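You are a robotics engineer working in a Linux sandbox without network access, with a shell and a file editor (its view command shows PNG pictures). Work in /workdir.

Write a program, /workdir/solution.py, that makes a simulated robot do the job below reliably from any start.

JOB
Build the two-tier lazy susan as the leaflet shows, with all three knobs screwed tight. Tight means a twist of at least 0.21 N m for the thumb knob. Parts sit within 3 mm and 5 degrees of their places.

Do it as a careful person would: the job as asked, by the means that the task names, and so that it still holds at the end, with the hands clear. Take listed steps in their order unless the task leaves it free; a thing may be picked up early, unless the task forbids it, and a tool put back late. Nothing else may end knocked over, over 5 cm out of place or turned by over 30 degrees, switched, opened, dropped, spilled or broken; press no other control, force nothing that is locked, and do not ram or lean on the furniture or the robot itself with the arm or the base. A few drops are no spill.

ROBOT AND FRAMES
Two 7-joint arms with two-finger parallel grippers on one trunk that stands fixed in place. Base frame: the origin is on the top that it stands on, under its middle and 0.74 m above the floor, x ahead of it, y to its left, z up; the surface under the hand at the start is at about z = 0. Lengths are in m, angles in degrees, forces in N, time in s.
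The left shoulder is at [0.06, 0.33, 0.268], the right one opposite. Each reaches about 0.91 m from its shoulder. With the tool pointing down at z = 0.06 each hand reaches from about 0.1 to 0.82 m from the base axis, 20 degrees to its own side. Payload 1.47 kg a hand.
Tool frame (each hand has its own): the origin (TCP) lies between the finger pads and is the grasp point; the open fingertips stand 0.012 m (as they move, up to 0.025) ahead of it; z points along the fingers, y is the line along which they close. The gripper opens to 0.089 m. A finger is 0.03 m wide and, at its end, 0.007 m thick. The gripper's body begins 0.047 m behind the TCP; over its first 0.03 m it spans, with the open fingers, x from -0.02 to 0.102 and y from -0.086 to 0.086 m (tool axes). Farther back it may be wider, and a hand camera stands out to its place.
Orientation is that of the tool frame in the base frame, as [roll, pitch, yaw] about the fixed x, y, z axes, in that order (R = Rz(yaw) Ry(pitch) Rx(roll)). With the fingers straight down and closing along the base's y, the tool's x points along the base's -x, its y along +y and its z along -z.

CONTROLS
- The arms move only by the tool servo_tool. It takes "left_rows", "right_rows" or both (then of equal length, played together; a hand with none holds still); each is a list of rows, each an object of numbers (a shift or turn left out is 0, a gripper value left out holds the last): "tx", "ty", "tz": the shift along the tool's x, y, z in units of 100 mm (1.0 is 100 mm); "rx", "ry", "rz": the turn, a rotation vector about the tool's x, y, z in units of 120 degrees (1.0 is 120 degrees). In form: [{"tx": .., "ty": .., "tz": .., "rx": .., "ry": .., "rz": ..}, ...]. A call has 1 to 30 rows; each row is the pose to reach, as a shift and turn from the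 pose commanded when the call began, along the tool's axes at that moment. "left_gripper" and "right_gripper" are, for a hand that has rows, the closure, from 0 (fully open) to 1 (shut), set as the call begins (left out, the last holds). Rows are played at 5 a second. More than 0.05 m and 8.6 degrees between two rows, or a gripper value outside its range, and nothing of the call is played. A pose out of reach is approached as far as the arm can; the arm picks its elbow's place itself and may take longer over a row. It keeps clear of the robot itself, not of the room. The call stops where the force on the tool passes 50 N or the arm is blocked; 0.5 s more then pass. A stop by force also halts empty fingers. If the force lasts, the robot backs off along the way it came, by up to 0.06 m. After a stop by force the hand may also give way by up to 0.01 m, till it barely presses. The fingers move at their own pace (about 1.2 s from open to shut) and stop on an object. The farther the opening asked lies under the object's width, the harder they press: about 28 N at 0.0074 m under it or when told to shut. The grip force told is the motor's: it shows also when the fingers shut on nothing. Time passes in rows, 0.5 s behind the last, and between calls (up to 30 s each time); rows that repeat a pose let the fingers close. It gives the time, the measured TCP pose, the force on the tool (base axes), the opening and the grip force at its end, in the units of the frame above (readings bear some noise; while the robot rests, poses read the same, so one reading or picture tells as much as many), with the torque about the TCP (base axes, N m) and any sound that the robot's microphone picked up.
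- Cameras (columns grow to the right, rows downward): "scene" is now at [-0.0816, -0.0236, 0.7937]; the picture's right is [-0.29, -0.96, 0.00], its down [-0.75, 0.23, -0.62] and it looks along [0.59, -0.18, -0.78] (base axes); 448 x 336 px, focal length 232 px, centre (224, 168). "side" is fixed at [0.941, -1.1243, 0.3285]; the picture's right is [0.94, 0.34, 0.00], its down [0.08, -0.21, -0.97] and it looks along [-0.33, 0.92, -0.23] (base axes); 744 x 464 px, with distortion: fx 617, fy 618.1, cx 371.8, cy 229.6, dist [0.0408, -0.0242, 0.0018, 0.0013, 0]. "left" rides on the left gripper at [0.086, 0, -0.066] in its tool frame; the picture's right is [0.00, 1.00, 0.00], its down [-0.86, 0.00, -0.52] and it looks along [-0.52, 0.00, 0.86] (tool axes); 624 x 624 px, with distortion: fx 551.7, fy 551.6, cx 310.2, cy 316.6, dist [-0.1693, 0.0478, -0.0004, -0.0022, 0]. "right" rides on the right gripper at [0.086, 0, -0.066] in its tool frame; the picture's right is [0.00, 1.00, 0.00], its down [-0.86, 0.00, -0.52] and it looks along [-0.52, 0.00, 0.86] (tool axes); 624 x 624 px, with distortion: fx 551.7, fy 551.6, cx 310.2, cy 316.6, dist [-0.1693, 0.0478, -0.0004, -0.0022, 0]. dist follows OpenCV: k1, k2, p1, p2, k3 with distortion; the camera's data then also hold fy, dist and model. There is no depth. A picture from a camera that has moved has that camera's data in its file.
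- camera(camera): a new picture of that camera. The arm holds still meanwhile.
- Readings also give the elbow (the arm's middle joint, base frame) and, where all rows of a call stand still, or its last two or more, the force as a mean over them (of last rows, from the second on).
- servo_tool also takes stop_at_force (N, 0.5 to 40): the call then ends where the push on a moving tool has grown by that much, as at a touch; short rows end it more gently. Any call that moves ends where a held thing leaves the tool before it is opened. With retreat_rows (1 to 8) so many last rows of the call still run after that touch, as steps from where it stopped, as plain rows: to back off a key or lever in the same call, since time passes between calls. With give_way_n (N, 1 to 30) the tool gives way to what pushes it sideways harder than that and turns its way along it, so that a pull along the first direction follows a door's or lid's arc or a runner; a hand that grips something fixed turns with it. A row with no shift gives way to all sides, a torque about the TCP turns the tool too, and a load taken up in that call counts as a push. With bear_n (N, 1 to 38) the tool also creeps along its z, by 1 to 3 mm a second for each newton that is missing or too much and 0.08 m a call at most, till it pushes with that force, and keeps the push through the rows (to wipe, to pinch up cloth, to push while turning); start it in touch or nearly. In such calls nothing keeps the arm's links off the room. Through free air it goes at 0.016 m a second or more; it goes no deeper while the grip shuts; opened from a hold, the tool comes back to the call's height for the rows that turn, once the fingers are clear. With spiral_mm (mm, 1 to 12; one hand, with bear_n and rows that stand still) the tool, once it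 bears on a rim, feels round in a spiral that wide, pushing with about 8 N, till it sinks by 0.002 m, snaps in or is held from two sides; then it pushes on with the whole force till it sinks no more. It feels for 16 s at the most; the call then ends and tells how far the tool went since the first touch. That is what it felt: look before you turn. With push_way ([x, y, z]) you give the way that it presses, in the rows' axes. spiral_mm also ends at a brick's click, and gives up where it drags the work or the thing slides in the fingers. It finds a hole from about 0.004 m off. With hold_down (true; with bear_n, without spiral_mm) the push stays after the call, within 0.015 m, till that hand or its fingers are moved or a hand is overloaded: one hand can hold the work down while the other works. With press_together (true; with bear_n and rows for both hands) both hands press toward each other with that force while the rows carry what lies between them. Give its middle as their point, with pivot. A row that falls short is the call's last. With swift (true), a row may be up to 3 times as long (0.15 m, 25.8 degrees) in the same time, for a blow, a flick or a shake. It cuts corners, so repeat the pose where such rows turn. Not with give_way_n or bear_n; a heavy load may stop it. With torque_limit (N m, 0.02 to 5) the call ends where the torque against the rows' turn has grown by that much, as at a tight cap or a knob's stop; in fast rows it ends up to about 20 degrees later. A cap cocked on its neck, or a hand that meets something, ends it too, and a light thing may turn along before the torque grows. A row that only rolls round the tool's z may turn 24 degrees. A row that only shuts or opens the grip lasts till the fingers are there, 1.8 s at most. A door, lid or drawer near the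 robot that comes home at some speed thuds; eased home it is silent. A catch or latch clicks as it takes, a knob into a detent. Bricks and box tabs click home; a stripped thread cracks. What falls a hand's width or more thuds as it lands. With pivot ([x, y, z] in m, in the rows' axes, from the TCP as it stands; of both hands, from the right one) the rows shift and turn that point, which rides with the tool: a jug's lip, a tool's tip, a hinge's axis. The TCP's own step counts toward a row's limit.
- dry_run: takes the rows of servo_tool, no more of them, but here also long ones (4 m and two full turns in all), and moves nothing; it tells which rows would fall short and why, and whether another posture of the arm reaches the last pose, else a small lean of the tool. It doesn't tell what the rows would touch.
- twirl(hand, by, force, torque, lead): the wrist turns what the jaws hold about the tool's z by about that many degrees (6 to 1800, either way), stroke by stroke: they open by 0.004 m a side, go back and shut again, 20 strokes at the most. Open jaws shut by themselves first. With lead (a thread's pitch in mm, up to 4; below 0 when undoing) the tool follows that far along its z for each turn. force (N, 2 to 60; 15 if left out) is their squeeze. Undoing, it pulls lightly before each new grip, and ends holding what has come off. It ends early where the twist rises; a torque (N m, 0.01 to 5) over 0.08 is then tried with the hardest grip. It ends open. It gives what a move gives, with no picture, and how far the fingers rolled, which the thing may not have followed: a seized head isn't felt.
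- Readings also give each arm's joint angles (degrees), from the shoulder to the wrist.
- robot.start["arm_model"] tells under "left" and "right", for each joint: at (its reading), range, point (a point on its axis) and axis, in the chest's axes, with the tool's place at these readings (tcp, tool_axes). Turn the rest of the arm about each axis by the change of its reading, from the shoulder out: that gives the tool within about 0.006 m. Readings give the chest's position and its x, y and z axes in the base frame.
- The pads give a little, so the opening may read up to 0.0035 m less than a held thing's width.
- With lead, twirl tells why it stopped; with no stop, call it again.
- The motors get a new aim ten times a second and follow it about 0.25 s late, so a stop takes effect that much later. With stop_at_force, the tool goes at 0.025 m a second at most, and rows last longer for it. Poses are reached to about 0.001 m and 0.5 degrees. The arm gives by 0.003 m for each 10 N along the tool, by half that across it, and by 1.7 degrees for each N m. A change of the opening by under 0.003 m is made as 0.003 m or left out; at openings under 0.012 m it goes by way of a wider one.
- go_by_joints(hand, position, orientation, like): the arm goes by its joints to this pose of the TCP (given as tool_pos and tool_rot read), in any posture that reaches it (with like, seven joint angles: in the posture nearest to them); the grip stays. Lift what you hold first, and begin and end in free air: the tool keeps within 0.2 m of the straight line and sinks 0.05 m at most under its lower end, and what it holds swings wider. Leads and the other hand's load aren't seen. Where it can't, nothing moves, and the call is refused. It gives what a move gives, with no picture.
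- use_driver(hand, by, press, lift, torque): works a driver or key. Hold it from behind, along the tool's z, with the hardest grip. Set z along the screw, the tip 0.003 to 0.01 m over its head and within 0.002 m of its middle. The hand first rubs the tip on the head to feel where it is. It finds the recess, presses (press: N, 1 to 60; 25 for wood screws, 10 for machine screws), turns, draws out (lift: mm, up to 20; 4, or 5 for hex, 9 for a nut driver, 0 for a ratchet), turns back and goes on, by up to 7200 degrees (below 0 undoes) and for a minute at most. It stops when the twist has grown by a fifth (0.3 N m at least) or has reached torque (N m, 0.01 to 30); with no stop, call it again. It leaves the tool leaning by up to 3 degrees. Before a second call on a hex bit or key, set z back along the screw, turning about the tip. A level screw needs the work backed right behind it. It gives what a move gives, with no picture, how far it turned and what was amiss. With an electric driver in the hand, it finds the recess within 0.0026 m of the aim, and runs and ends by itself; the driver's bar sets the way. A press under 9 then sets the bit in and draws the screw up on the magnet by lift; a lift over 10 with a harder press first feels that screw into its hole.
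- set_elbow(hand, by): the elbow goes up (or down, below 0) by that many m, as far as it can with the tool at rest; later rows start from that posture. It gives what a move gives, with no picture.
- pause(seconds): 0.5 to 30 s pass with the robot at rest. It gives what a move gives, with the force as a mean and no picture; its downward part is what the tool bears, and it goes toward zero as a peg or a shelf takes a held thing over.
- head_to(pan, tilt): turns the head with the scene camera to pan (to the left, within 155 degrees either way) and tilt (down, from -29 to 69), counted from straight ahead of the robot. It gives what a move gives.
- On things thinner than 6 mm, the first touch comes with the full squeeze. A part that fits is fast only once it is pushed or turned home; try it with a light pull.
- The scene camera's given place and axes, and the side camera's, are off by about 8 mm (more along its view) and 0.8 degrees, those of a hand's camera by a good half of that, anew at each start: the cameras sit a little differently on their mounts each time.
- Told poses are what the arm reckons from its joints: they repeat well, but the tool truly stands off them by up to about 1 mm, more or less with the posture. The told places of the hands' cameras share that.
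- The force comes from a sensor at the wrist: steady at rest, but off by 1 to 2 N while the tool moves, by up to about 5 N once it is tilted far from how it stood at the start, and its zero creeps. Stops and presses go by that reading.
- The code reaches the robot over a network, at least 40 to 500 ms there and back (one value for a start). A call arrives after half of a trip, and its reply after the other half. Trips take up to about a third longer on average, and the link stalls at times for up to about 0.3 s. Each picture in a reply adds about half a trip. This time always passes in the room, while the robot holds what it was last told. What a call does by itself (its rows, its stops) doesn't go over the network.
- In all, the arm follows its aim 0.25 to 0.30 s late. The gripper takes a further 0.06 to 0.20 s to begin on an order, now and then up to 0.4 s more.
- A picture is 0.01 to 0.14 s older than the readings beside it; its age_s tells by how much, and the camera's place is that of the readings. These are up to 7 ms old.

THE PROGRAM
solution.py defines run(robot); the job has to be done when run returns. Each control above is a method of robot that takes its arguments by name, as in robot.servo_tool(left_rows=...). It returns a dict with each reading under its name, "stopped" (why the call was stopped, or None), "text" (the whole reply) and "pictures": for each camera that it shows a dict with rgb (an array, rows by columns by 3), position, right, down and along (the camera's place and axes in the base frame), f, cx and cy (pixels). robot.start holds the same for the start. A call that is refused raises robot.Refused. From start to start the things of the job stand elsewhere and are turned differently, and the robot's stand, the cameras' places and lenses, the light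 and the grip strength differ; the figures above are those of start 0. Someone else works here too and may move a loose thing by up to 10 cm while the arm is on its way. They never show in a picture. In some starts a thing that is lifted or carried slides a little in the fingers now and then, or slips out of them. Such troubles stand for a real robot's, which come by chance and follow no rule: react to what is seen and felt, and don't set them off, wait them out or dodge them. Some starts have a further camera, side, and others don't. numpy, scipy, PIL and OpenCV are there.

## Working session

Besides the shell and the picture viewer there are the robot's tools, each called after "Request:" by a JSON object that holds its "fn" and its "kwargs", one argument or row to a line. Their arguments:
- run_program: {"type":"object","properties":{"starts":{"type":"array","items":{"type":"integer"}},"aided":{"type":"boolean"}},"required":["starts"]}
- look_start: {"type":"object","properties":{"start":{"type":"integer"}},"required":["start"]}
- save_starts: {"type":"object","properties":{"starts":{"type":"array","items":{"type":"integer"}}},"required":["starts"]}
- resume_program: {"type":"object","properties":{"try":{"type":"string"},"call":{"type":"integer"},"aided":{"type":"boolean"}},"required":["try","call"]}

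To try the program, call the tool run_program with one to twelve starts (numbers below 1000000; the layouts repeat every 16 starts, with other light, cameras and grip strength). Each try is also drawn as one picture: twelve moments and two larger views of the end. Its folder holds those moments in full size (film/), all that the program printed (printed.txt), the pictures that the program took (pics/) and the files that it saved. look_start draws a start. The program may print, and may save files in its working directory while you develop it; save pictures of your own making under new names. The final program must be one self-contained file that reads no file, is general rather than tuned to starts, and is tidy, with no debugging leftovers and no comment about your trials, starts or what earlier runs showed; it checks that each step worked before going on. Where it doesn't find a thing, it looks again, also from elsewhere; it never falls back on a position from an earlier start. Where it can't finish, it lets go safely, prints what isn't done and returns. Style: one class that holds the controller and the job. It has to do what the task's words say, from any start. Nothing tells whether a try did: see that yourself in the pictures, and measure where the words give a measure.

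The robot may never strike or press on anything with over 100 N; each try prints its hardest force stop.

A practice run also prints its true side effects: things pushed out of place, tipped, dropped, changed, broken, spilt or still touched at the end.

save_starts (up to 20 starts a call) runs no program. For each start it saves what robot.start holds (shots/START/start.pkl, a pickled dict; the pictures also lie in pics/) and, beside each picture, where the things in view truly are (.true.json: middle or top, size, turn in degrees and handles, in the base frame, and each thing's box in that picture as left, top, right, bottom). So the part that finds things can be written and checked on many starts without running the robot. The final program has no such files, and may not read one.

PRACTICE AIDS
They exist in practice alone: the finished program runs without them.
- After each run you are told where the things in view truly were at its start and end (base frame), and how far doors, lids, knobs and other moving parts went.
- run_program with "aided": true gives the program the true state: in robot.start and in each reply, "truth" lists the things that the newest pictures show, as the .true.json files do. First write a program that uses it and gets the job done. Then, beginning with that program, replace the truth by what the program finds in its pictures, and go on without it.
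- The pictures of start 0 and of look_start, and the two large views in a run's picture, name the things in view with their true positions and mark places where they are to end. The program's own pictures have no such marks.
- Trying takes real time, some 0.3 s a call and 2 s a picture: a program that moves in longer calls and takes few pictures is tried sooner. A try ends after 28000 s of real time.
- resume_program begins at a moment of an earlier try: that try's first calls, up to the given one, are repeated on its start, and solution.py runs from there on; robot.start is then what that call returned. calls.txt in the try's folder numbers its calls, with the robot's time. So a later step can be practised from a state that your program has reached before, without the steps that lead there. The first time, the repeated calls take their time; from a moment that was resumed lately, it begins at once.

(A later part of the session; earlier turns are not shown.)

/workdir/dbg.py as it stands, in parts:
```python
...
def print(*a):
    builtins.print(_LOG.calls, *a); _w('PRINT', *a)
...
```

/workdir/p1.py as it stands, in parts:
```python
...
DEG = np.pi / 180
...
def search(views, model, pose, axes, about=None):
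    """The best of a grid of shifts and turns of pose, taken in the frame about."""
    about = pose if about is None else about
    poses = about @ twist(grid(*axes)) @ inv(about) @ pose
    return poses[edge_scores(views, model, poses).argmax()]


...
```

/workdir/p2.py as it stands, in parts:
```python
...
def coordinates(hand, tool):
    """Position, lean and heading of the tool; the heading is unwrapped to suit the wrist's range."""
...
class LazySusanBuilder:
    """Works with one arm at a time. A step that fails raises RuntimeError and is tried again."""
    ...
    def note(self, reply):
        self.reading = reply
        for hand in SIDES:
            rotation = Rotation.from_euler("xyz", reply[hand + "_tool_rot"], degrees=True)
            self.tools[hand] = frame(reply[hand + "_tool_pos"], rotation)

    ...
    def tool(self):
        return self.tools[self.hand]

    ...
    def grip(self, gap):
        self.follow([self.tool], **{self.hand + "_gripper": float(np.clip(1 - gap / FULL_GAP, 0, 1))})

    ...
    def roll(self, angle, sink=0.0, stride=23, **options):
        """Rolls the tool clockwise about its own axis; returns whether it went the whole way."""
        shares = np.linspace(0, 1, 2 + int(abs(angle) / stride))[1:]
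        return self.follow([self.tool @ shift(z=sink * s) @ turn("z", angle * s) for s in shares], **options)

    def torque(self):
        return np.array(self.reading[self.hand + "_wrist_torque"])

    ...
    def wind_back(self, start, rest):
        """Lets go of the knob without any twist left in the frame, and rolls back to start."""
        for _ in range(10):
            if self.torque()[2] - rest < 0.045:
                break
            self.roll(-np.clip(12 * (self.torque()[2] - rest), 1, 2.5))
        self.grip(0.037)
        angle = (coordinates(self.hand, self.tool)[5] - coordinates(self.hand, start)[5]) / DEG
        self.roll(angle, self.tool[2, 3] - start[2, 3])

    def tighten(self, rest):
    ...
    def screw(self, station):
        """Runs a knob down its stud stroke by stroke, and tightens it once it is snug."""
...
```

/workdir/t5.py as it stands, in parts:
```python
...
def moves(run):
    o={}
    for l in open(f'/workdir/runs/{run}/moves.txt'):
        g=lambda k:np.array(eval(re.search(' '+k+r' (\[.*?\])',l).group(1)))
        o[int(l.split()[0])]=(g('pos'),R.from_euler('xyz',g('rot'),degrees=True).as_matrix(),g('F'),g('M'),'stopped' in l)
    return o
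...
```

View /workdir/runs/024_start108/film.png

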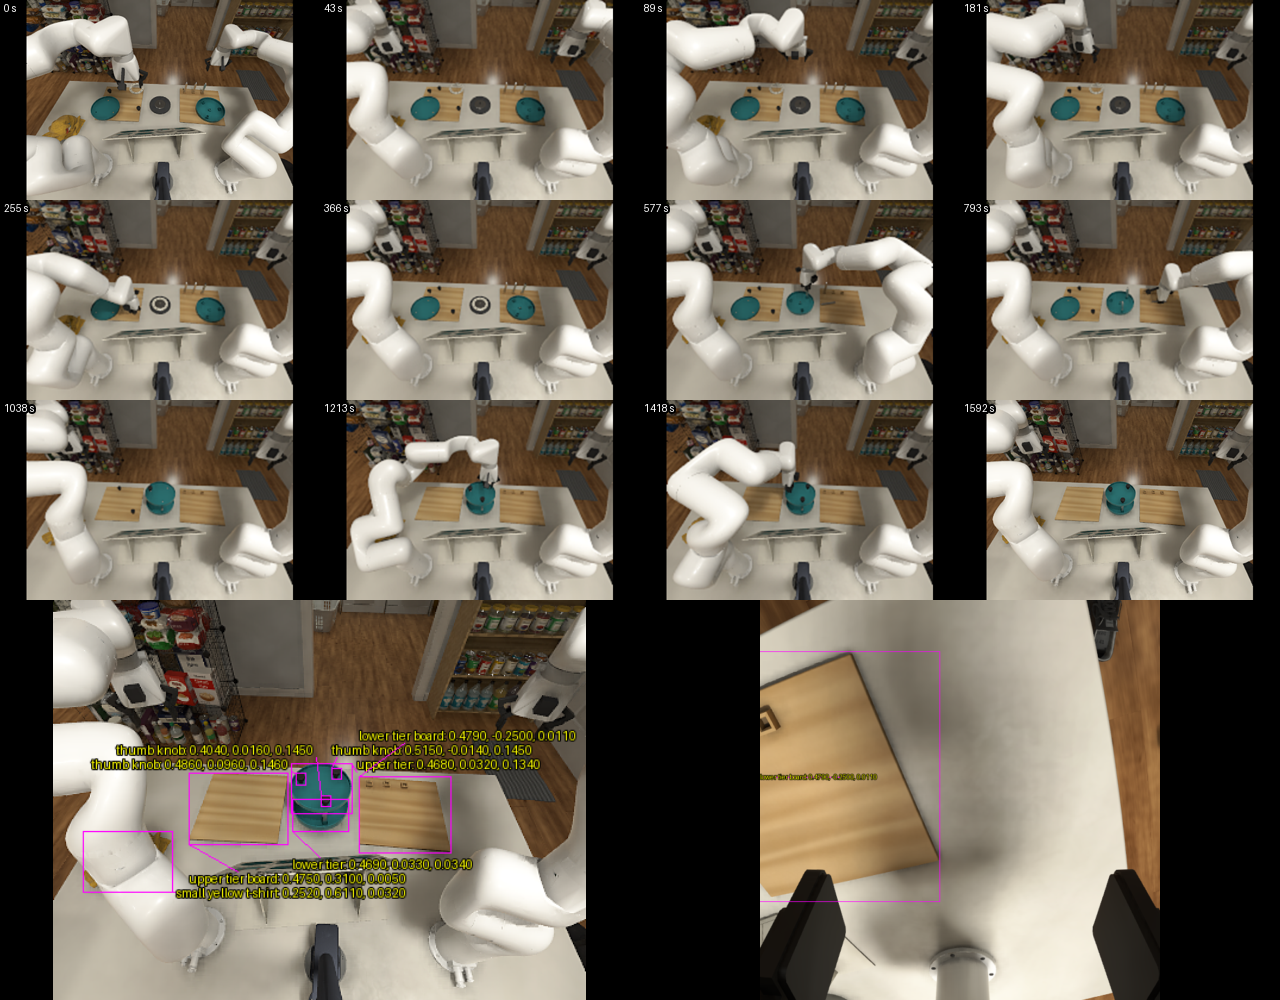

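```bash
cd /workdir && cp solution.py solution_024.py && ls runs/024_start104 && ls runs/024_start104/pics | wc -l && tail -25 runs/024_start104/calls.txt | cut -c1-220; cat t25* | head -40; cat dbg.py | head -60
```

```text
calls.txt
film
film.png
pics
printed.txt
solution.py
336
702 1555.7 s servo_tool
703 1559.0 s servo_tool
704 1560.3 s servo_tool
705 1563.8 s servo_tool
706 1564.9 s servo_tool
707 1567.7 s servo_tool
708 1569.0 s servo_tool
709 1569.9 s servo_tool
710 1570.8 s servo_tool
711 1571.7 s servo_tool
712 1572.7 s servo_tool
713 1573.6 s servo_tool
714 1574.5 s servo_tool
715 1575.4 s servo_tool
716 1576.3 s servo_tool
717 1577.6 s servo_tool
718 1578.7 s servo_tool
719 1581.8 s servo_tool
720 1583.5 s servo_tool
721 1587.4 s servo_tool
722 1587.5 s camera
723 1592.2 s servo_tool
724 1592.3 s camera
725 1597.9 s servo_tool
726 1599.3 s go_by_joints
# twist readings of each final tightening
import re,sys,glob,ast,numpy as np
for f in sorted(glob.glob('/workdir/runs/%s/moves.txt'%sys.argv[1])):
    L=list(open(f));out=[];cur=[]
    for i,l in enumerate(L):
        M=ast.literal_eval(re.search(r' M (\[.*?\])',l).group(1))[2];gap=float(re.search(r'gap (\S+)',l)[1]);gf=float(re.search(r'gf (\S+)',l)[1])
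        if ' n1  pos' in l and .024<gap<.032:
            if not cur: rest=ast.literal_eval(re.search(r' M (\[.*?\])',L[i-2]).group(1))[2];g=gf
            cur.append(M-rest)
        elif cur:
            if len(cur)>4:
                k=int(np.argmax(cur));print(f.split('/')[-2][9:],l.split()[3],'gf%.0f rest%.2f/%.2f'%(g,rest,M),len(cur),*['%d'%round(c*100) for c in cur[max(0,k-9):k+7]])
            cur=[]


# ================================================================ development logging
import builtins, pickle, time, traceback, functools
_LOG = SimpleNamespace(calls=0, t=0.0, depth=0, pics=[], truth=[], me=None)
def _w(*a):
    with open('log.txt', 'a') as f: f.write('%4d %6.1f ' % (_LOG.calls, _LOG.t) + ' ' * _LOG.depth + ' '.join(map(str, a)) + '\n')
def print(*a):
    builtins.print(_LOG.calls, *a); _w('PRINT', *a)
def _S(x):
    if isinstance(x, np.ndarray) and x.shape == (4, 4): return '(%.1f %.1f %.1f y%.1f t%.1f)' % (*(x[:3, 3] * 1e3), yaw_of(x), tilt_of(x))
    if isinstance(x, Plan): return 'Plan[%.1f %s %s at %s tool %s -> %s tool %s]' % (x.cost, x.hand, x.kind, _S(x.pose), _S(x.pose @ x.grasp), _S(x.target), _S(x.target @ x.grasp))
    if isinstance(x, Solid): return ''
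    if isinstance(x, SimpleNamespace): return 'v%s' % getattr(x, 'n', '?')
    if isinstance(x, (list, tuple)): return '[' + ' '.join(map(_S, x)) + ']'
    if isinstance(x, dict): return '{' + ' '.join('%s:%s' % (k, _S(v)) for k, v in x.items()) + '}'
    if isinstance(x, (float, np.floating)): return '%.4g' % x
    return str(x)
_NAMES = {'base': 'lazy susan base', 'ring': 'ball ring', 'post': 'square post', 'knob': 'thumb knob'}
def _T(kind, pose=None):
    o = [t for t in _LOG.truth or [] if t['name'] == _NAMES.get(kind, kind)]
    c = lambda t: np.array(t.get('centre', t.get('top')))
    if pose is not None and o: o = [min(o, key=lambda t: norm(c(t) - pose[:3, 3]))]
    return ' '.join('T<%.1f %.1f %.1f y%s t%s>' % (*(c(t)[:2] * 1e3), t['foot_top_z'][0] * 1e3, t.get('yaw'), t.get('tilt')) for t in o)
class _Robot:
    def __init__(s, r): s._r = r; s.start = r.start; s.Refused = r.Refused
    def __getattr__(s, name):
        def call(**kw):
            _LOG.calls += 1
            r = getattr(s._r, name)(**kw)
            _LOG.t = r.get('time', _LOG.t)
            if name == 'camera': _LOG.truth = r.get('truth')
            else:
                h = _LOG.me.hand
                extra = {k: v for k, v in r.items() if not k.startswith(('left_', 'right_', 'chest', 'head')) and 'allow a turn' not in k and k not in ('stopped', 'text', 'time', 'truth', 'pictures', 'arm_model')}
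                with open('moves.txt', 'a') as f:
                    f.write('%4d %6.1f %s %s n%d %s pos %s rot %s F %s M %s gap %s gf %s j %s %s %s\n' % (_LOG.calls, _LOG.t, name[:5], h[0], len(kw.get(h + '_rows', [])), {k[-8:]: round(v, 2) for k, v in kw.items() if isinstance(v, (int, float))} or '', r[h + '_tool_pos'], r[h + '_tool_rot'], r[h + '_wrist_force'], r[h + '_wrist_torque'], r[h + '_finger_gap'], r[h + '_grasp_force'], [round(j) for j in r[h + '_joint angles']], r['stopped'] or '', extra or ''))
                extra = {k: v for k, v in extra.items() if 'mean' not in k and not k.startswith('stopped') and 'so far' not in k}
                if extra: (print if any('leant' in k for k in extra) else _w)('EXTRA', extra)
            return r
        return call
def _trace(f, method=True, after=None):
    @functools.wraps(f)
    def g(*a, **kw):
        args = a[1:] if method else a
        if method and f.__name__ in _OPEN: _w(f.__name__ + ':', *map(_S, args))
        _LOG.depth += 1; t = time.process_time()
        try: out = f(*a, **kw)
        finally: _LOG.depth -= 1
        t = time.process_time() - t
        if after or f.__name__ not in _OPEN: _w(f.__name__, *(map(_S, args) if f.__name__ not in _OPEN else ''), '=>', _S(out), after(a, out) if after else '', '%.0fs' % t if t > 2 else '')
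        return out
    return g
_OPEN = ('pick', 'seat_load', 'set_aside', 'regrip', 'put_down', 'turn_carousel', 'add', 'screw', 'tighten', 'survey', 'let_go', 'inspect', 'release')
_B = LazySusanBuilder
_AFTER = {'inspect': lambda a, o: 'axis ' + _S(a[0].axis) + ' built ' + _S(a[0].built[a[1]]),
          'take_stock': lambda a, o: 'axis ' + _S(a[0].axis) + ' ' + _S(a[0].loose),
          'calibrate': lambda a, o: _S(a[0].corrections[a[0].hand]), 'screw': lambda a, o: '', 'tighten': lambda a, o: '',
          'find_surroundings': lambda a, o: _S(a[0].leaflet) + _S(a[0].swivels)}
for _n in set(_OPEN) | set(_AFTER) | {'lower_load', 'sight_seat', 'is_fast', 'steady_force'}:
```

View /workdir/runs/024_start104/film.png

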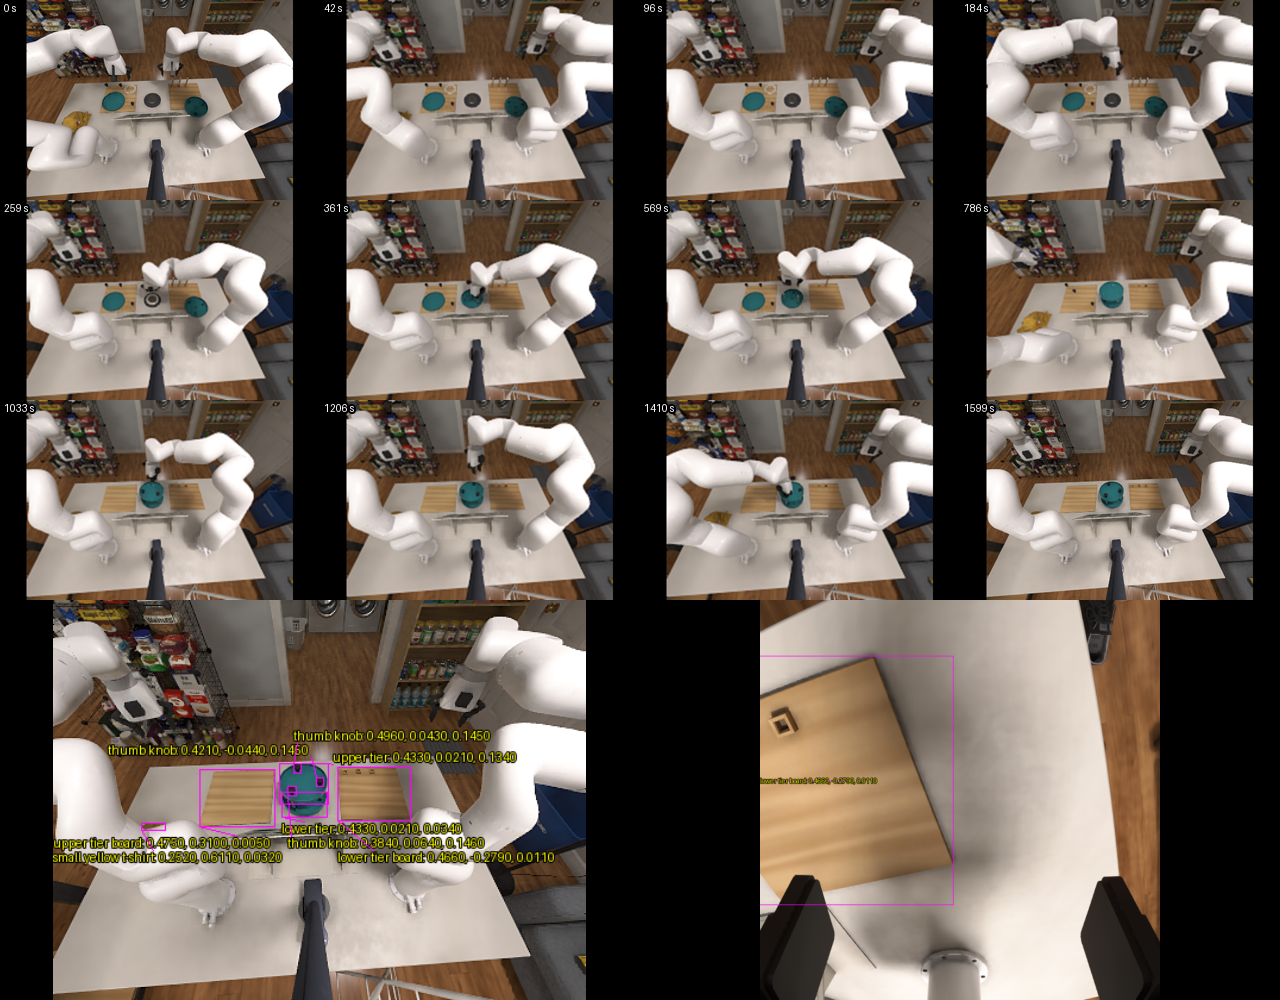

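```bash
cd /workdir && cmp solution.py solution_024.py && cmp solution.py runs/024_start111/solution.py && echo same; for s in 104 108; do ls runs/024_start$s/pics | grep png | tr '\n' ' ' | sed 's/\.png//g' | cut -c1-2200; echo; ls runs/024_start$s/film | tr '\n' ' '; echo; done; cat runs/024_start108/pics/$(ls runs/024_start108/pics | grep json | sed -n 60p) | head -c 600
```

```text
same
000_left 000_right 000_scene 000_side 011_left 013_left 018_right 021_right 027_right 030_right 032_right 034_right 037_right 040_right 042_right 045_right 047_right 056_left 059_left 061_left 063_left 066_left 069_left 071_left 074_left 076_left 080_left 082_left 091_left 093_left 100_left 103_left 105_left 115_left 117_left 123_right 125_right 129_right 131_right 138_right 141_right 143_right 145_right 155_right 157_right 160_right 162_right 169_right 173_right 175_right 180_right 186_right 188_right 190_right 195_right 201_right 203_right 208_right 217_right 219_right 222_right 225_right 231_right 234_right 236_right 245_right 247_right 253_right 255_right 257_right 259_right 261_right 266_left 269_left 271_left 273_left 275_left 279_left 281_left 286_right 289_right 294_right 296_right 302_right 306_right 308_right 313_right 318_right 323_right 329_right 334_right 342_right 345_right 350_left 352_left 359_left 362_left 368_left 371_left 373_left 382_left 384_left 389_left 391_left 396_left 398_left 400_left 403_left 405_left 410_right 412_right 414_right 416_right 418_right 424_right 426_right 431_left 433_left 440_left 443_left 449_left 452_left 454_left 462_left 464_left 470_left 472_left 478_left 481_left 483_left 491_left 494_left 499_right 501_right 506_right 508_right 514_right 518_right 520_right 522_right 530_right 532_right 535_right 537_right 541_right 596_right 598_right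 601_right 617_right 619_right 621_right 624_right 626_right 631_left 633_left 635_left 637_left 639_left 642_left 644_left 649_left 651_left 654_left 722_left 724_left 728_left 779_left 781_left 

00_0s.png 01_42s.png 02_96s.png 03_184s.png 04_259s.png 05_361s.png 06_569s.png 07_786s.png 08_1033s.png 09_1206s.png 10_1410s.png 11_1599s.png 
000_left 000_right 000_scene 000_side 011_left 013_left 018_right 021_right 027_right 030_right 032_right 034_right 037_right 040_right 042_right 045_right 047_right 054_left 056_left 058_left 061_left 063_left 066_left 068_left 071_left 073_left 079_left 082_left 090_left 092_left 099_left 103_left 105_left 114_left 116_left 122_left 124_left 131_left 143_right 145_right 148_right 150_right 156_right 158_right 160_right 163_right 165_right 170_left 172_left 174_left 177_left 179_left 183_left 185_left 191_right 193_right 196_right 199_right 205_right 208_right 210_right 219_right 221_right 225_right 227_right 233_right 241_right 243_right 245_right 247_right 249_right 254_left 256_left 259_left 261_left 263_left 267_left 269_left 274_right 277_right 280_right 282_right 284_right 290_right 293_right 296_right 304_right 306_right 310_right 312_right 318_right 321_right 323_right 332_right 334_right 337_right 339_right 346_right 353_right 355_right 357_right 359_right 361_right 366_left 369_left 371_left 373_left 375_left 379_left 381_left 386_right 388_right 394_right 406_right 408_right 414_right 423_right 425_right 428_right 430_right 436_right 439_right 442_right 450_right 452_right 457_left 459_left 467_left 469_left 475_left 478_left 480_left 488_left 490_left 498_left 500_left 506_left 509_left 511_left 519_left 521_left 527_right 529_right 532_right 534_right 540_right 543_right 545_right 553_right 556_right 561_left 563_left 570_left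 572_left 578_left 581_left 583_left 592_left 594_left 599_left 601_left 604_left 691_left 693_left 696_left 753_left 755_left 758_left 828_left 830_left 

00_0s.png 01_43s.png 02_89s.png 03_181s.png 04_255s.png 05_366s.png 06_577s.png 07_793s.png 08_1038s.png 09_1213s.png 10_1418s.png 11_1592s.png 
{"position": [0.5297, 0.0944, 0.1586], "right": [0.7035, -0.7107, 0.001], "down": [-0.6102, -0.6034, 0.5134], "along": [-0.3643, -0.3617, -0.8582], "f": 551.7, "cx": 310.2, "cy": 316.6, "fy": 551.6, "dist": [-0.1693, 0.0478, -0.0004, -0.0022, 0], "model": "radial", "age_s": 0.052}
```

```bash
cd /workdir && python - <<'E'
from PIL import Image, ImageDraw
def sheet(run, names, out):
    W=320; im=Image.new('RGB',(W*4,W*((len(names)+3)//4)))
    for i,n in enumerate(names):
        p=Image.open(f'runs/{run}/pics/{n}.png').convert('RGB').resize((W,W)); ImageDraw.Draw(p).text((4,4),n,fill=(255,0,0)); im.paste(p,(W*(i%4),W*(i//4)))
    im.save(out)
sheet('024_start104','514_right 518_right 522_right 530_right 535_right 541_right 596_right 598_right 601_right 617_right 649_left 654_left'.split(),'/tmp/s104.png')
sheet('024_start108','221_right 225_right 227_right 233_right 243_right 337_right 339_right 346_right 355_right 388_right 394_right 408_right'.split(),'/tmp/s108.png')
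E
sed -n 490,600p runs/024_start104/calls.txt | awk '{printf "%s:%s:%s ", $1,$2,substr($4,1,3)}'
```

```text
490:1083.8:ser 491:1085.3:ser 492:1085.4:cam 493:1087.4:ser 494:1090.3:ser 495:1091.6:ser 496:1097.1:ser 497:1098.2:ser 498:1101.3:ser 499:1102.8:ser 500:1108.3:ser 501:1109.4:ser 502:1112.5:ser 503:1114.0:ser 504:1119.9:ser 505:1121.2:ser 506:1124.5:ser 507:1125.8:ser 508:1131.7:ser 509:1132.8:ser 510:1135.9:ser 511:1137.2:ser 512:1143.5:ser 513:1144.8:ser 514:1147.9:ser 515:1149.4:ser 516:1156.1:ser 517:1157.2:ser 518:1160.3:ser 519:1161.8:ser 520:1168.0:ser 521:1169.3:ser 522:1172.5:ser 523:1174.0:ser 524:1179.9:ser 525:1181.2:ser 526:1184.4:ser 527:1185.6:ser 528:1186.5:ser 529:1187.4:ser 530:1188.3:ser 531:1189.3:ser 532:1190.2:ser 533:1191.0:ser 534:1192.0:ser 535:1192.9:ser 536:1193.8:ser 537:1195.1:ser 538:1196.2:ser 539:1199.3:ser 540:1204.8:ser 541:1206.0:go_ 542:1207.7:ser 543:1211.7:ser 544:1211.9:cam 545:1217.9:ser 546:1218.1:cam 547:1220.4:ser 548:1225.9:ser 549:1226.1:cam 550:1228.1:ser 551:1231.0:ser 552:1232.5:ser 553:1236.0:ser 554:1237.1:ser 555:1239.6:ser 556:1241.1:ser 557:1245.8:ser 558:1247.1:ser 559:1249.6:ser 560:1251.0:ser 561:1253.2:ser 562:1256.5:ser 563:1258.8:ser 564:1263.8:ser 565:1263.9:cam 566:1266.1:ser 567:1266.3:cam 568:1268.5:ser 569:1268.7:cam 570:1270.9:ser 571:1271.1:cam 572:1273.3:ser 573:1273.4:cam 574:1276.0:ser 575:1277.6:go_ 576:1278.4:ser 577:1282.2:ser 578:1282.3:cam 579:1284.5:ser 580:1284.7:cam 581:1286.9:ser 582:1287.1:cam 583:1289.3:ser 584:1289.5:cam 585:1291.7:ser 586:1291.9:cam 587:1309.0:ser 588:1313.4:ser 589:1313.5:cam 590:1318.2:ser 591:1318.3:cam 592:1321.9:ser 593:1323.4:go_ 594:1324.3:ser 595:1327.3:ser 596:1327.4:cam 597:1332.1:ser 598:1332.2:cam 599:1334.6:ser 600:1337.6:ser 
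```

View /tmp/s104.png

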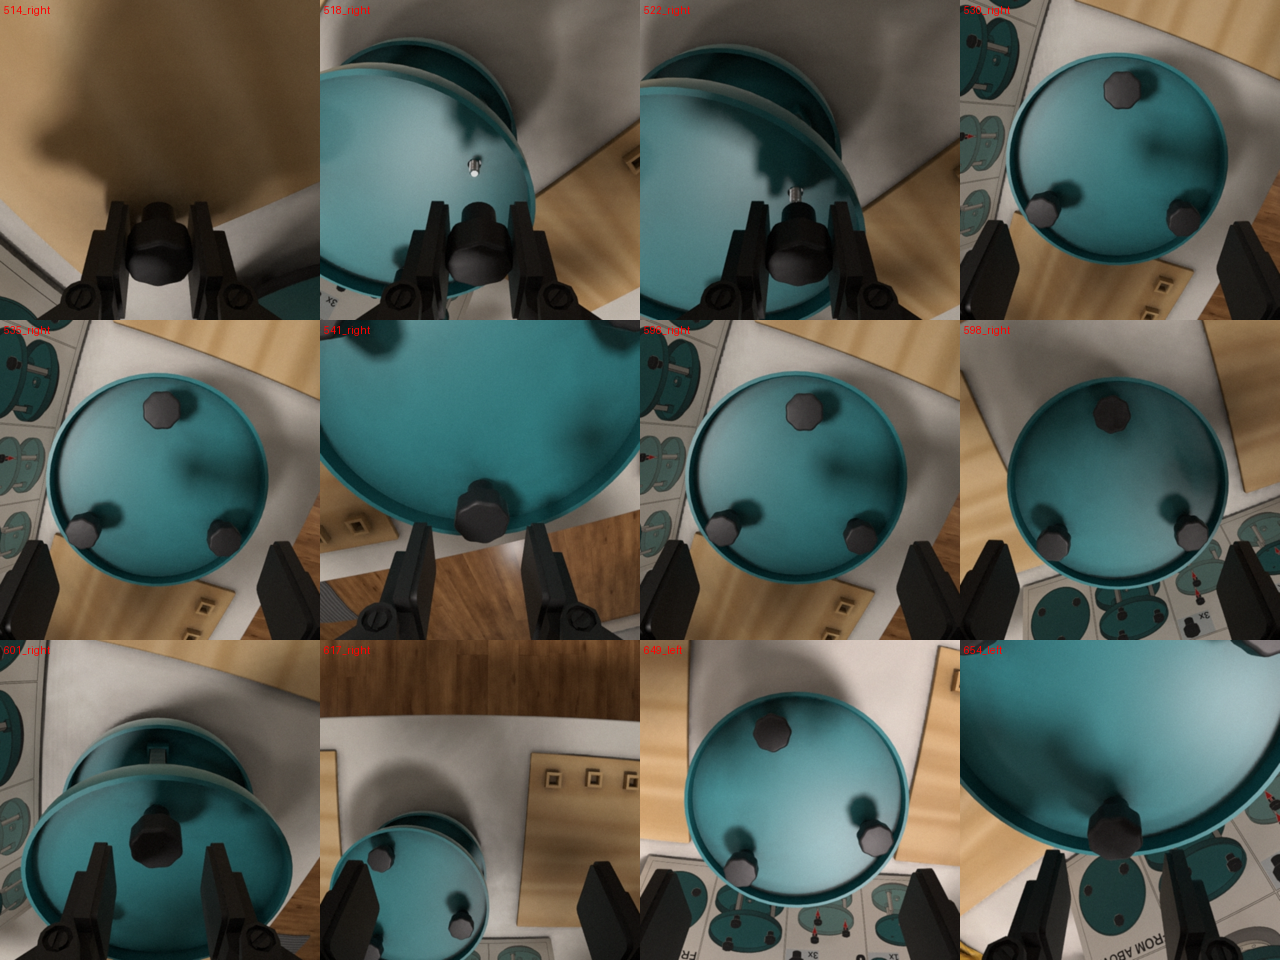

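View /tmp/s108.png

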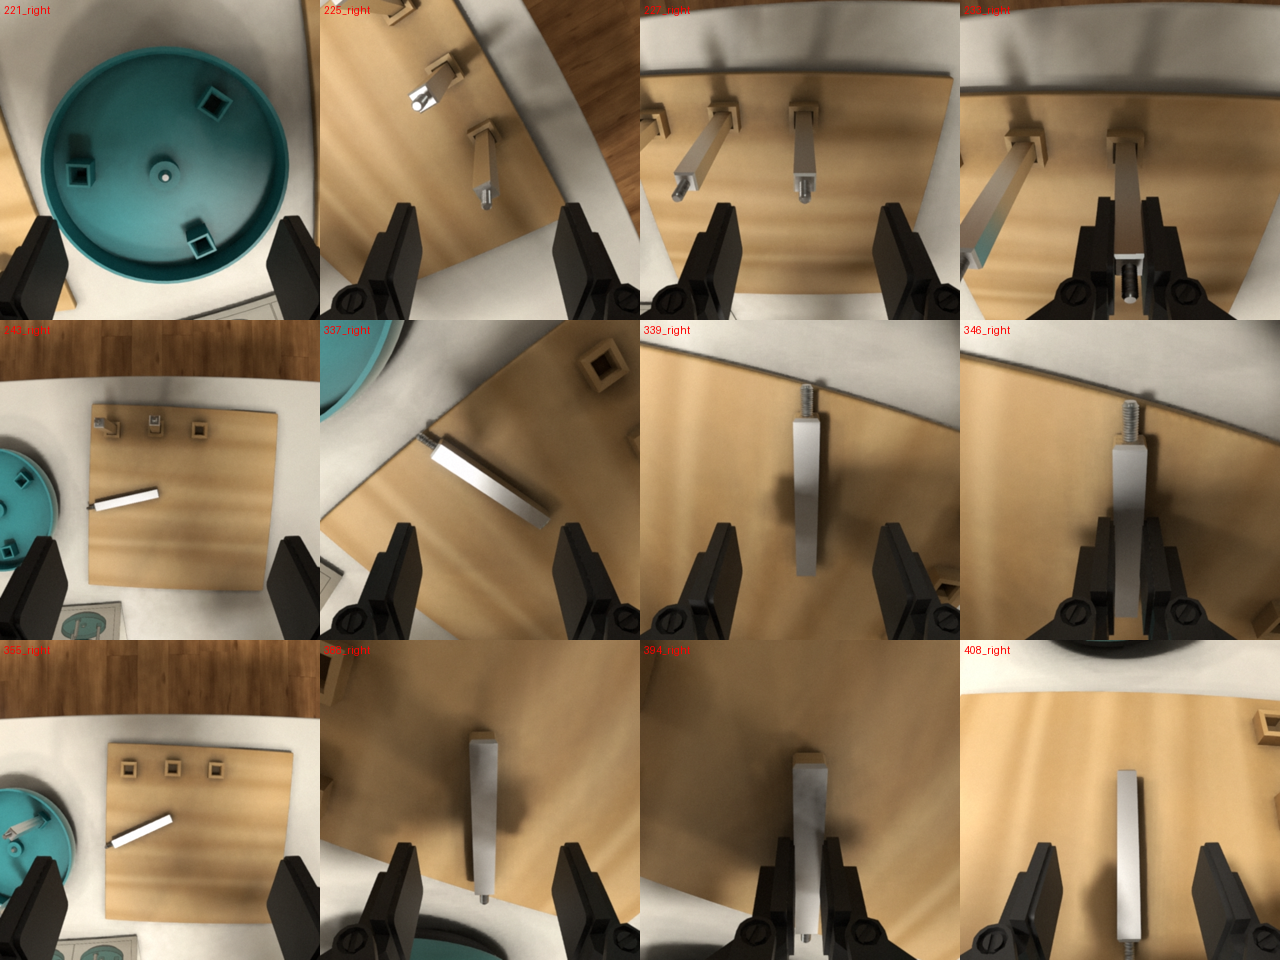

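```bash
cd /workdir && sed -n 600,665p runs/024_start104/calls.txt | awk '{printf "%s:%s:%s ", $1,$2,substr($4,1,3)}'; cat > solution.py <<'E'
def run(robot):
    s = robot.start
    print({k: v for k, v in s.items() if any(w in k for w in ("torque", "gap", "grasp", "stopped"))})
    s = robot.pause(seconds=1)
    print({k: v for k, v in s.items() if any(w in k for w in ("torque", "gap", "grasp"))})
E
```

```text
600:1337.6:ser 601:1337.7:cam 602:1339.7:ser 603:1342.6:ser 604:1344.1:ser 605:1347.5:ser 606:1348.8:ser 607:1351.0:ser 608:1352.5:ser 609:1356.2:ser 610:1357.3:ser 611:1359.4:ser 612:1360.9:ser 613:1364.1:ser 614:1365.6:ser 615:1367.8:ser 616:1369.1:ser 617:1372.4:ser 618:1373.7:ser 619:1375.8:ser 620:1377.3:ser 621:1380.2:ser 622:1381.7:ser 623:1383.9:ser 624:1385.4:ser 625:1389.1:ser 626:1390.3:ser 627:1392.5:ser 628:1394.0:ser 629:1397.4:ser 630:1398.7:ser 631:1400.8:ser 632:1402.3:ser 633:1405.6:ser 634:1406.9:ser 635:1409.0:ser 636:1410.5:ser 637:1414.6:ser 638:1415.7:ser 639:1417.8:ser 640:1419.2:ser 641:1421.7:ser 642:1423.0:ser 643:1425.3:ser 644:1426.8:ser 645:1429.7:ser 646:1431.4:ser 647:1433.5:ser 648:1435.0:ser 649:1436.3:ser 650:1437.6:ser 651:1438.7:ser 652:1440.0:ser 653:1441.0:ser 654:1442.0:ser 655:1442.8:ser 656:1443.8:ser 657:1444.9:ser 658:1445.8:ser 659:1446.7:ser 660:1447.5:ser 661:1448.5:ser 662:1449.8:ser 663:1450.9:ser 664:1454.0:ser 665:1455.7:ser 
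```

Request:
{"fn": "resume_program", "kwargs": {
  "try": "024_start104",
  "call": 560
}}

```text
start 104: the program ran to its end; ended at 1253 s after 1 calls; force stops 0; side effects: lazy upper is still touched; lazy knob2 is still touched; picture: runs/025_start104/film.png
truly, at the start (base frame, m): lazy susan base middle [0.434, 0.021, 0.021], turned 60.0 degrees; ball ring middle [0.56, 0.225, 0.014], turned 90.0 degrees; lower tier middle [0.338, -0.34, 0.021], turned -45.0 degrees; square post middle [0.576, -0.171, 0.066], turned 88.0 degrees; square post middle [0.579, -0.236, 0.066], turned 88.0 degrees; square post middle [0.577, -0.301, 0.066], turned 88.0 degrees; upper tier middle [0.432, 0.353, 0.017], turned 55.0 degrees; thumb knob middle [0.605, 0.317, 0.024], turned -149.0 degrees; thumb knob middle [0.613, 0.449, 0.024], turned -25.0 degrees; thumb knob middle [0.391, 0.188, 0.024], turned -10.0 degrees; lower tier board middle [0.467, -0.277, 0.011], turned 88.0 degrees; upper tier board middle [0.475, 0.31, 0.005], turned 90.0 degrees; lazy susan leaflet middle [0.205, 0.02, 0.133], turned 90.0 degrees
truly, at the end (base frame, m): lazy susan base middle [0.434, 0.021, 0.021], turned 60.0 degrees; ball ring middle [0.434, 0.021, 0.017], turned 50.0 degrees; lower tier middle [0.434, 0.021, 0.036], turned 20.0 degrees; square post middle [0.409, 0.077, 0.087], turned 110.0 degrees; square post middle [0.393, -0.035, 0.083], turned 140.0 degrees; square post middle [0.499, 0.007, 0.084], turned 172.0 degrees; upper tier middle [0.433, 0.012, 0.136], turned 25.0 degrees; thumb knob middle [0.395, -0.042, 0.15], turned 173.0 degrees; thumb knob middle [0.406, 0.068, 0.153], turned 171.0 degrees; thumb knob middle [0.5, 0.004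, 0.146], turned -39.0 degrees; lazy susan leaflet middle [0.205, 0.02, 0.133], turned 90.0 degrees; upper tier board middle [0.475, 0.31, 0.005], turned 90.0 degrees; lower tier board middle [0.466, -0.279, 0.011], turned 87.0 degrees; small yellow t-shirt middle [0.252, 0.611, 0.032], its own corners (two of the hem, then the upper outer ends) [[0.331, 0.615, 0.001], [0.259, 0.607, 0.001], [0.203, 0.709, 0.001], [0.307, 0.534, 0.001]], the middle of its top edge [0.168, 0.634, 0.005], 21% lying open
{'stopped': None, 'left_wrist_torque': [-0.01, -0.03, 0.03], 'left_finger_gap': 0.0887, 'left_grasp_force': 0.1, 'right_wrist_torque': [0.16, 0.03, 0.02], 'right_finger_gap': 0.0, 'right_grasp_force': 22.2}
{'left_wrist_torque': [0.01, -0.04, 0.03], 'left_finger_gap': 0.0887, 'left_grasp_force': 0.1, 'right_wrist_torque': [0.14, 0.01, 0.03], 'right_finger_gap': 0.0, 'right_grasp_force': 21.6}
```

```bash
cd /workdir && cp solution.py probe.py && cp solution_024.py solution.py && cmp solution.py runs/024_start111/solution.py && echo restored
```

```text
restored
```

```bash
cd /workdir
cat p1.py p2.py > solution.py; cat >> solution.py <<'E'


def run(robot):
    b = LazySusanBuilder.__new__(LazySusanBuilder)
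    b.robot, b.tools, b.hand, b.load = robot, {}, "right", None
    b.note(robot.start)
    def show(tag):
        r = b.reading
        t = robot.camera(camera="scene")["truth"]
        o = [(x["name"][:5], [round(v * 1e3, 1) for v in x.get("centre", x.get("top"))], x.get("yaw")) for x in t if x["name"] in ("upper tier", "thumb knob")]
        print(tag, r["right_tool_pos"], r["right_tool_rot"], "F", r["right_wrist_force"], "M", r["right_wrist_torque"], r["right_finger_gap"], [round(j) for j in r["right_joint angles"]], r["stopped"], o)
    show("at")
E
```

```text
(no output)
```

Request:
{"fn": "resume_program", "kwargs": {
  "try": "024_start104",
  "call": 551,
  "aided": true
}}

```text
start 104: the program ran to its end; ended at 1231 s after 1 calls; force stops 0; side effects: none; picture: runs/026_start104/film.png
truly, at the start (base frame, m): lazy susan base middle [0.434, 0.021, 0.021], turned 60.0 degrees; ball ring middle [0.56, 0.225, 0.014], turned 90.0 degrees; lower tier middle [0.338, -0.34, 0.021], turned -45.0 degrees; square post middle [0.576, -0.171, 0.066], turned 88.0 degrees; square post middle [0.579, -0.236, 0.066], turned 88.0 degrees; square post middle [0.577, -0.301, 0.066], turned 88.0 degrees; upper tier middle [0.432, 0.353, 0.017], turned 55.0 degrees; thumb knob middle [0.605, 0.317, 0.024], turned -149.0 degrees; thumb knob middle [0.613, 0.449, 0.024], turned -25.0 degrees; thumb knob middle [0.391, 0.188, 0.024], turned -10.0 degrees; lower tier board middle [0.467, -0.277, 0.011], turned 88.0 degrees; upper tier board middle [0.475, 0.31, 0.005], turned 90.0 degrees; lazy susan leaflet middle [0.205, 0.02, 0.133], turned 90.0 degrees
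truly, at the end (base frame, m): lazy susan base middle [0.434, 0.021, 0.021], turned 60.0 degrees; ball ring middle [0.434, 0.021, 0.017], turned 60.0 degrees; lower tier middle [0.433, 0.021, 0.034], turned 13.0 degrees; square post middle [0.418, 0.085, 0.083], turned 104.0 degrees; square post middle [0.385, -0.024, 0.083], turned 133.0 degrees; square post middle [0.497, 0.002, 0.083], turned 161.0 degrees; upper tier middle [0.433, 0.022, 0.134], turned 14.0 degrees; thumb knob middle [0.385, -0.024, 0.151], turned 166.0 degrees; thumb knob middle [0.418, 0.085, 0.151], turned -71.0 degrees; thumb knob middle [0.497, 0.002, 0.145], turned -50.0 degrees; lazy susan leaflet middle [0.205, 0.02, 0.133], turned 90.0 degrees; upper tier board middle [0.475, 0.31, 0.005], turned 90.0 degrees; lower tier board middle [0.466, -0.279, 0.011], turned 87.0 degrees; small yellow t-shirt middle [0.252, 0.611, 0.032], its own corners (two of the hem, then the upper outer ends) [[0.331, 0.615, 0.001], [0.259, 0.607, 0.001], [0.203, 0.709, 0.001], [0.307, 0.534, 0.001]], the middle of its top edge [0.168, 0.634, 0.005], 21% lying open
at [0.4178, 0.0871, 0.1669] [-179.9, -0.1, 103.6] F [-0.1, 0.3, 0.3] M [-0.06, -0.01, 0.01] 0.0397 [27, 20, 25, 104, -10, 59, -48] None [('upper', [433.0, 22.0, 134.0], 14.0), ('thumb', [385.0, -24.0, 151.0], 166.0), ('thumb', [418.0, 85.0, 151.0], -71.0), ('thumb', [497.0, 2.0, 145.0], -50.0)]
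```

Request:
{"fn": "resume_program", "kwargs": {
  "try": "024_start104",
  "call": 557,
  "aided": true
}}

```text
start 104: the program ran to its end; ended at 1246 s after 1 calls; force stops 0; side effects: lazy knob2 is still touched; picture: runs/027_start104/film.png
truly, at the start (base frame, m): lazy susan base middle [0.434, 0.021, 0.021], turned 60.0 degrees; ball ring middle [0.56, 0.225, 0.014], turned 90.0 degrees; lower tier middle [0.338, -0.34, 0.021], turned -45.0 degrees; square post middle [0.576, -0.171, 0.066], turned 88.0 degrees; square post middle [0.579, -0.236, 0.066], turned 88.0 degrees; square post middle [0.577, -0.301, 0.066], turned 88.0 degrees; upper tier middle [0.432, 0.353, 0.017], turned 55.0 degrees; thumb knob middle [0.605, 0.317, 0.024], turned -149.0 degrees; thumb knob middle [0.613, 0.449, 0.024], turned -25.0 degrees; thumb knob middle [0.391, 0.188, 0.024], turned -10.0 degrees; lower tier board middle [0.467, -0.277, 0.011], turned 88.0 degrees; upper tier board middle [0.475, 0.31, 0.005], turned 90.0 degrees; lazy susan leaflet middle [0.205, 0.02, 0.133], turned 90.0 degrees
truly, at the end (base frame, m): lazy susan base middle [0.434, 0.021, 0.021], turned 60.0 degrees; lower tier middle [0.433, 0.022, 0.034], turned 12.0 degrees; square post middle [0.419, 0.087, 0.083], turned 101.0 degrees; square post middle [0.385, -0.022, 0.083], turned 132.0 degrees; square post middle [0.496, 0.002, 0.083], turned 160.0 degrees; upper tier middle [0.433, 0.023, 0.134], turned 12.0 degrees; thumb knob middle [0.384, -0.02, 0.151], turned 165.0 degrees; thumb knob middle [0.419, 0.089, 0.15], turned -113.0 degrees; thumb knob middle [0.497, 0.002, 0.145], turned -51.0 degrees; lazy susan leaflet middle [0.205, 0.02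, 0.133], turned 90.0 degrees; upper tier board middle [0.475, 0.31, 0.005], turned 90.0 degrees; lower tier board middle [0.466, -0.279, 0.011], turned 87.0 degrees; small yellow t-shirt middle [0.252, 0.611, 0.032], its own corners (two of the hem, then the upper outer ends) [[0.331, 0.615, 0.001], [0.259, 0.607, 0.001], [0.203, 0.709, 0.001], [0.307, 0.534, 0.001]], the middle of its top edge [0.168, 0.634, 0.005], 21% lying open
at [0.4184, 0.0869, 0.1659] [180.0, 0.0, -101.0] F [0.2, -0.7, 0.2] M [-0.05, -0.03, 0.03] 0.0275 [52, 18, -2, 104, 1, 58, 150] None [('upper', [433.0, 23.0, 134.0], 12.0), ('thumb', [384.0, -20.0, 151.0], 165.0), ('thumb', [419.0, 89.0, 150.0], -113.0), ('thumb', [497.0, 2.0, 145.0], -51.0)]
```

Request:
{"fn": "resume_program", "kwargs": {
  "try": "024_start104",
  "call": 559,
  "aided": true
}}

```text
start 104: the program ran to its end; ended at 1250 s after 1 calls; force stops 0; side effects: lazy upper is still touched; lazy knob2 is still touched; picture: runs/028_start104/film.png
truly, at the start (base frame, m): lazy susan base middle [0.434, 0.021, 0.021], turned 60.0 degrees; ball ring middle [0.56, 0.225, 0.014], turned 90.0 degrees; lower tier middle [0.338, -0.34, 0.021], turned -45.0 degrees; square post middle [0.576, -0.171, 0.066], turned 88.0 degrees; square post middle [0.579, -0.236, 0.066], turned 88.0 degrees; square post middle [0.577, -0.301, 0.066], turned 88.0 degrees; upper tier middle [0.432, 0.353, 0.017], turned 55.0 degrees; thumb knob middle [0.605, 0.317, 0.024], turned -149.0 degrees; thumb knob middle [0.613, 0.449, 0.024], turned -25.0 degrees; thumb knob middle [0.391, 0.188, 0.024], turned -10.0 degrees; lower tier board middle [0.467, -0.277, 0.011], turned 88.0 degrees; upper tier board middle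 [0.475, 0.31, 0.005], turned 90.0 degrees; lazy susan leaflet middle [0.205, 0.02, 0.133], turned 90.0 degrees
truly, at the end (base frame, m): lazy susan base middle [0.434, 0.021, 0.021], turned 60.0 degrees; lower tier middle [0.434, 0.021, 0.036], turned 33.0 degrees; square post middle [0.398, 0.07, 0.087], turned 123.0 degrees; square post middle [0.408, -0.043, 0.083], turned 153.0 degrees; square post middle [0.501, 0.023, 0.084], turned -175.0 degrees; upper tier middle [0.437, 0.012, 0.136], turned 38.0 degrees; thumb knob middle [0.412, -0.049, 0.151], turned -173.0 degrees; thumb knob middle [0.398, 0.062, 0.153], turned -123.0 degrees; thumb knob middle [0.503, 0.02, 0.145], turned -26.0 degrees; lazy susan leaflet middle [0.205, 0.02, 0.133], turned 90.0 degrees; upper tier board middle [0.475, 0.31, 0.005], turned 90.0 degrees; lower tier board middle [0.466, -0.279, 0.011], turned 87.0 degrees; small yellow t-shirt middle [0.252, 0.611, 0.032], its own corners (two of the hem, then the upper outer ends) [[0.331, 0.615, 0.001], [0.259, 0.607, 0.001], [0.203, 0.709, 0.001], [0.307, 0.534, 0.001]], the middle of its top edge [0.168, 0.634, 0.005], 21% lying open
at [0.4138, 0.0943, 0.172] [179.9, -0.6, 104.3] F [-5.5, 8.6, 6.5] M [0.01, 0.19, -0.23] 0.0377 [27, 20, 26, 103, -10, 59, -48] None [('upper', [437.0, 12.0, 136.0], 38.0), ('thumb', [412.0, -49.0, 151.0], -173.0), ('thumb', [398.0, 62.0, 153.0], -123.0), ('thumb', [503.0, 20.0, 145.0], -26.0)]
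```

```bash
cd /workdir && cp solution.py probe2.py && cp solution_024.py solution.py && echo restored
```

```text
restored
```

```bash
cd /workdir; cmp solution.py solution_024.py && echo final-in-place; grep -l "close on the knob" runs/*/printed.txt; grep -n "def fingertip" -A12 p1.py; grep -n '"upper tier"\|"knob"' p1.py | head -8 | cut -c1-200; python - <<'E'
import re,glob,ast,numpy as np
rows=[]
for f in sorted(glob.glob('runs/02[0-3]*/moves.txt')):
    L=list(open(f))
    g=lambda l,k: np.array(ast.literal_eval(re.search(r' %s (\[.*?\])'%k,l).group(1)))
    for i,l in enumerate(L[:-2]):
        if "'_gripper': 0.58}" in l and g(l,'pos')[2]>.15:
            rows.append((f.split('/')[1],l.split()[0],np.hypot(*g(L[i-1],'F')[:2]),np.hypot(*g(L[i+1],'F')[:2]),g(L[i+1],'M')[2],float(re.search(r'gap (\S+)',L[i+2])[1])))
a=np.array([r[2:] for r in rows]);print(len(a)); print(np.percentile(a,[1,50,90,99,100],axis=0).round(3))
for r in rows:
    if r[3]>3: print(r)
E
```

```text
final-in-place
runs/013_start10/printed.txt
runs/024_start104/printed.txt
137:def fingertip(gap):
138-    """How far the fingertips stand ahead of the TCP at this opening."""
139-    return np.sqrt(0.055 ** 2 - (gap / 2 - 0.009) ** 2) - 0.030
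140-
141-
142-def finger_boxes(gap):
143-    """Boxes (low corner, high corner) round the fingers, in the tool frame."""
144-    tip, inner = fingertip(gap), gap / 2
145-    boxes = [((-0.015, inner, tip - 0.021), (0.015, inner + 0.007, tip)),
146-             ((-0.015, inner, tip - 0.045), (0.015, inner + 0.013, tip - 0.021)),
147-             ((-0.018, inner + 0.002, tip - 0.072), (0.018, inner + 0.03, tip - 0.045))]
148-    return np.sort([np.multiply(box, (1, side, 1)) for box in boxes for side in (1, -1)], axis=1)
149-
116:    "upper tier": [solid(95, 0, 15.8, bore=92), solid(94, 0, 4), *placed([solid(4, 3.9, 4)], STATIONS)],
117:    "knob": [solid(7.9, 0, 16.7), solid(13.3, 16.7, 29.4)],
124:    "upper tier": [shift(z=0.126)],
125:    "knob": [station @ shift(z=0.130) for station in STATIONS],
572:        shape = silhouette(view, "knob", pose)
583:    model, near = MODELS["knob"], span(6 * MM, 1.5 * MM)
589:        buried = apply(pose, CLOUDS["knob"])[:, 2].min() < -0.005
916
[[ 0.1    0.015 -0.03   0.028]
 [ 0.745  0.51   0.     0.028]
 [ 1.834  1.17   0.01   0.028]
 [ 3.041  2.2    0.03   0.038]
 [ 4.072  2.502  0.05   0.089]]
```

```bash
cd /workdir && python - <<'E'
s=open('p2.py').read()
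old='''        self.grip(0.037)
        angle = (coordinates(self.hand, self.tool)[5] - coordinates(self.hand, start)[5]) / DEG
        self.roll(angle, self.tool[2, 3] - start[2, 3])
'''
new='''        self.grip(0.046)
        angle = (coordinates(self.hand, self.tool)[5] - coordinates(self.hand, start)[5]) / DEG
        if not self.roll(angle, self.tool[2, 3] - start[2, 3], torque_limit=0.15):
            raise RuntimeError("the open fingers caught on the knob")
'''
assert s.count(old)==1
open('p2.py','w').write(s.replace(old,new))
E
cat p1.py p2.py > solution.py; cat >> solution.py <<'E'


def run(robot):
    b = LazySusanBuilder.__new__(LazySusanBuilder)
    b.robot, b.tools, b.hand, b.load = robot, {}, "right", None
    b.note(robot.start)
    b.add = b.reach_knob = lambda *a: None
    back = b.wind_back
    def wind_back(start, rest):
        twist = b.torque()[2] - rest
        back(start, rest)
        t = robot.camera(camera="scene")["truth"]
        print("twist %.2f" % twist, "F after", b.reading["right_wrist_force"], [x["yaw"] for x in t if x["name"] == "upper tier"])
    b.wind_back = wind_back
    b.screw(1)
E
```

```text
(no output)
```

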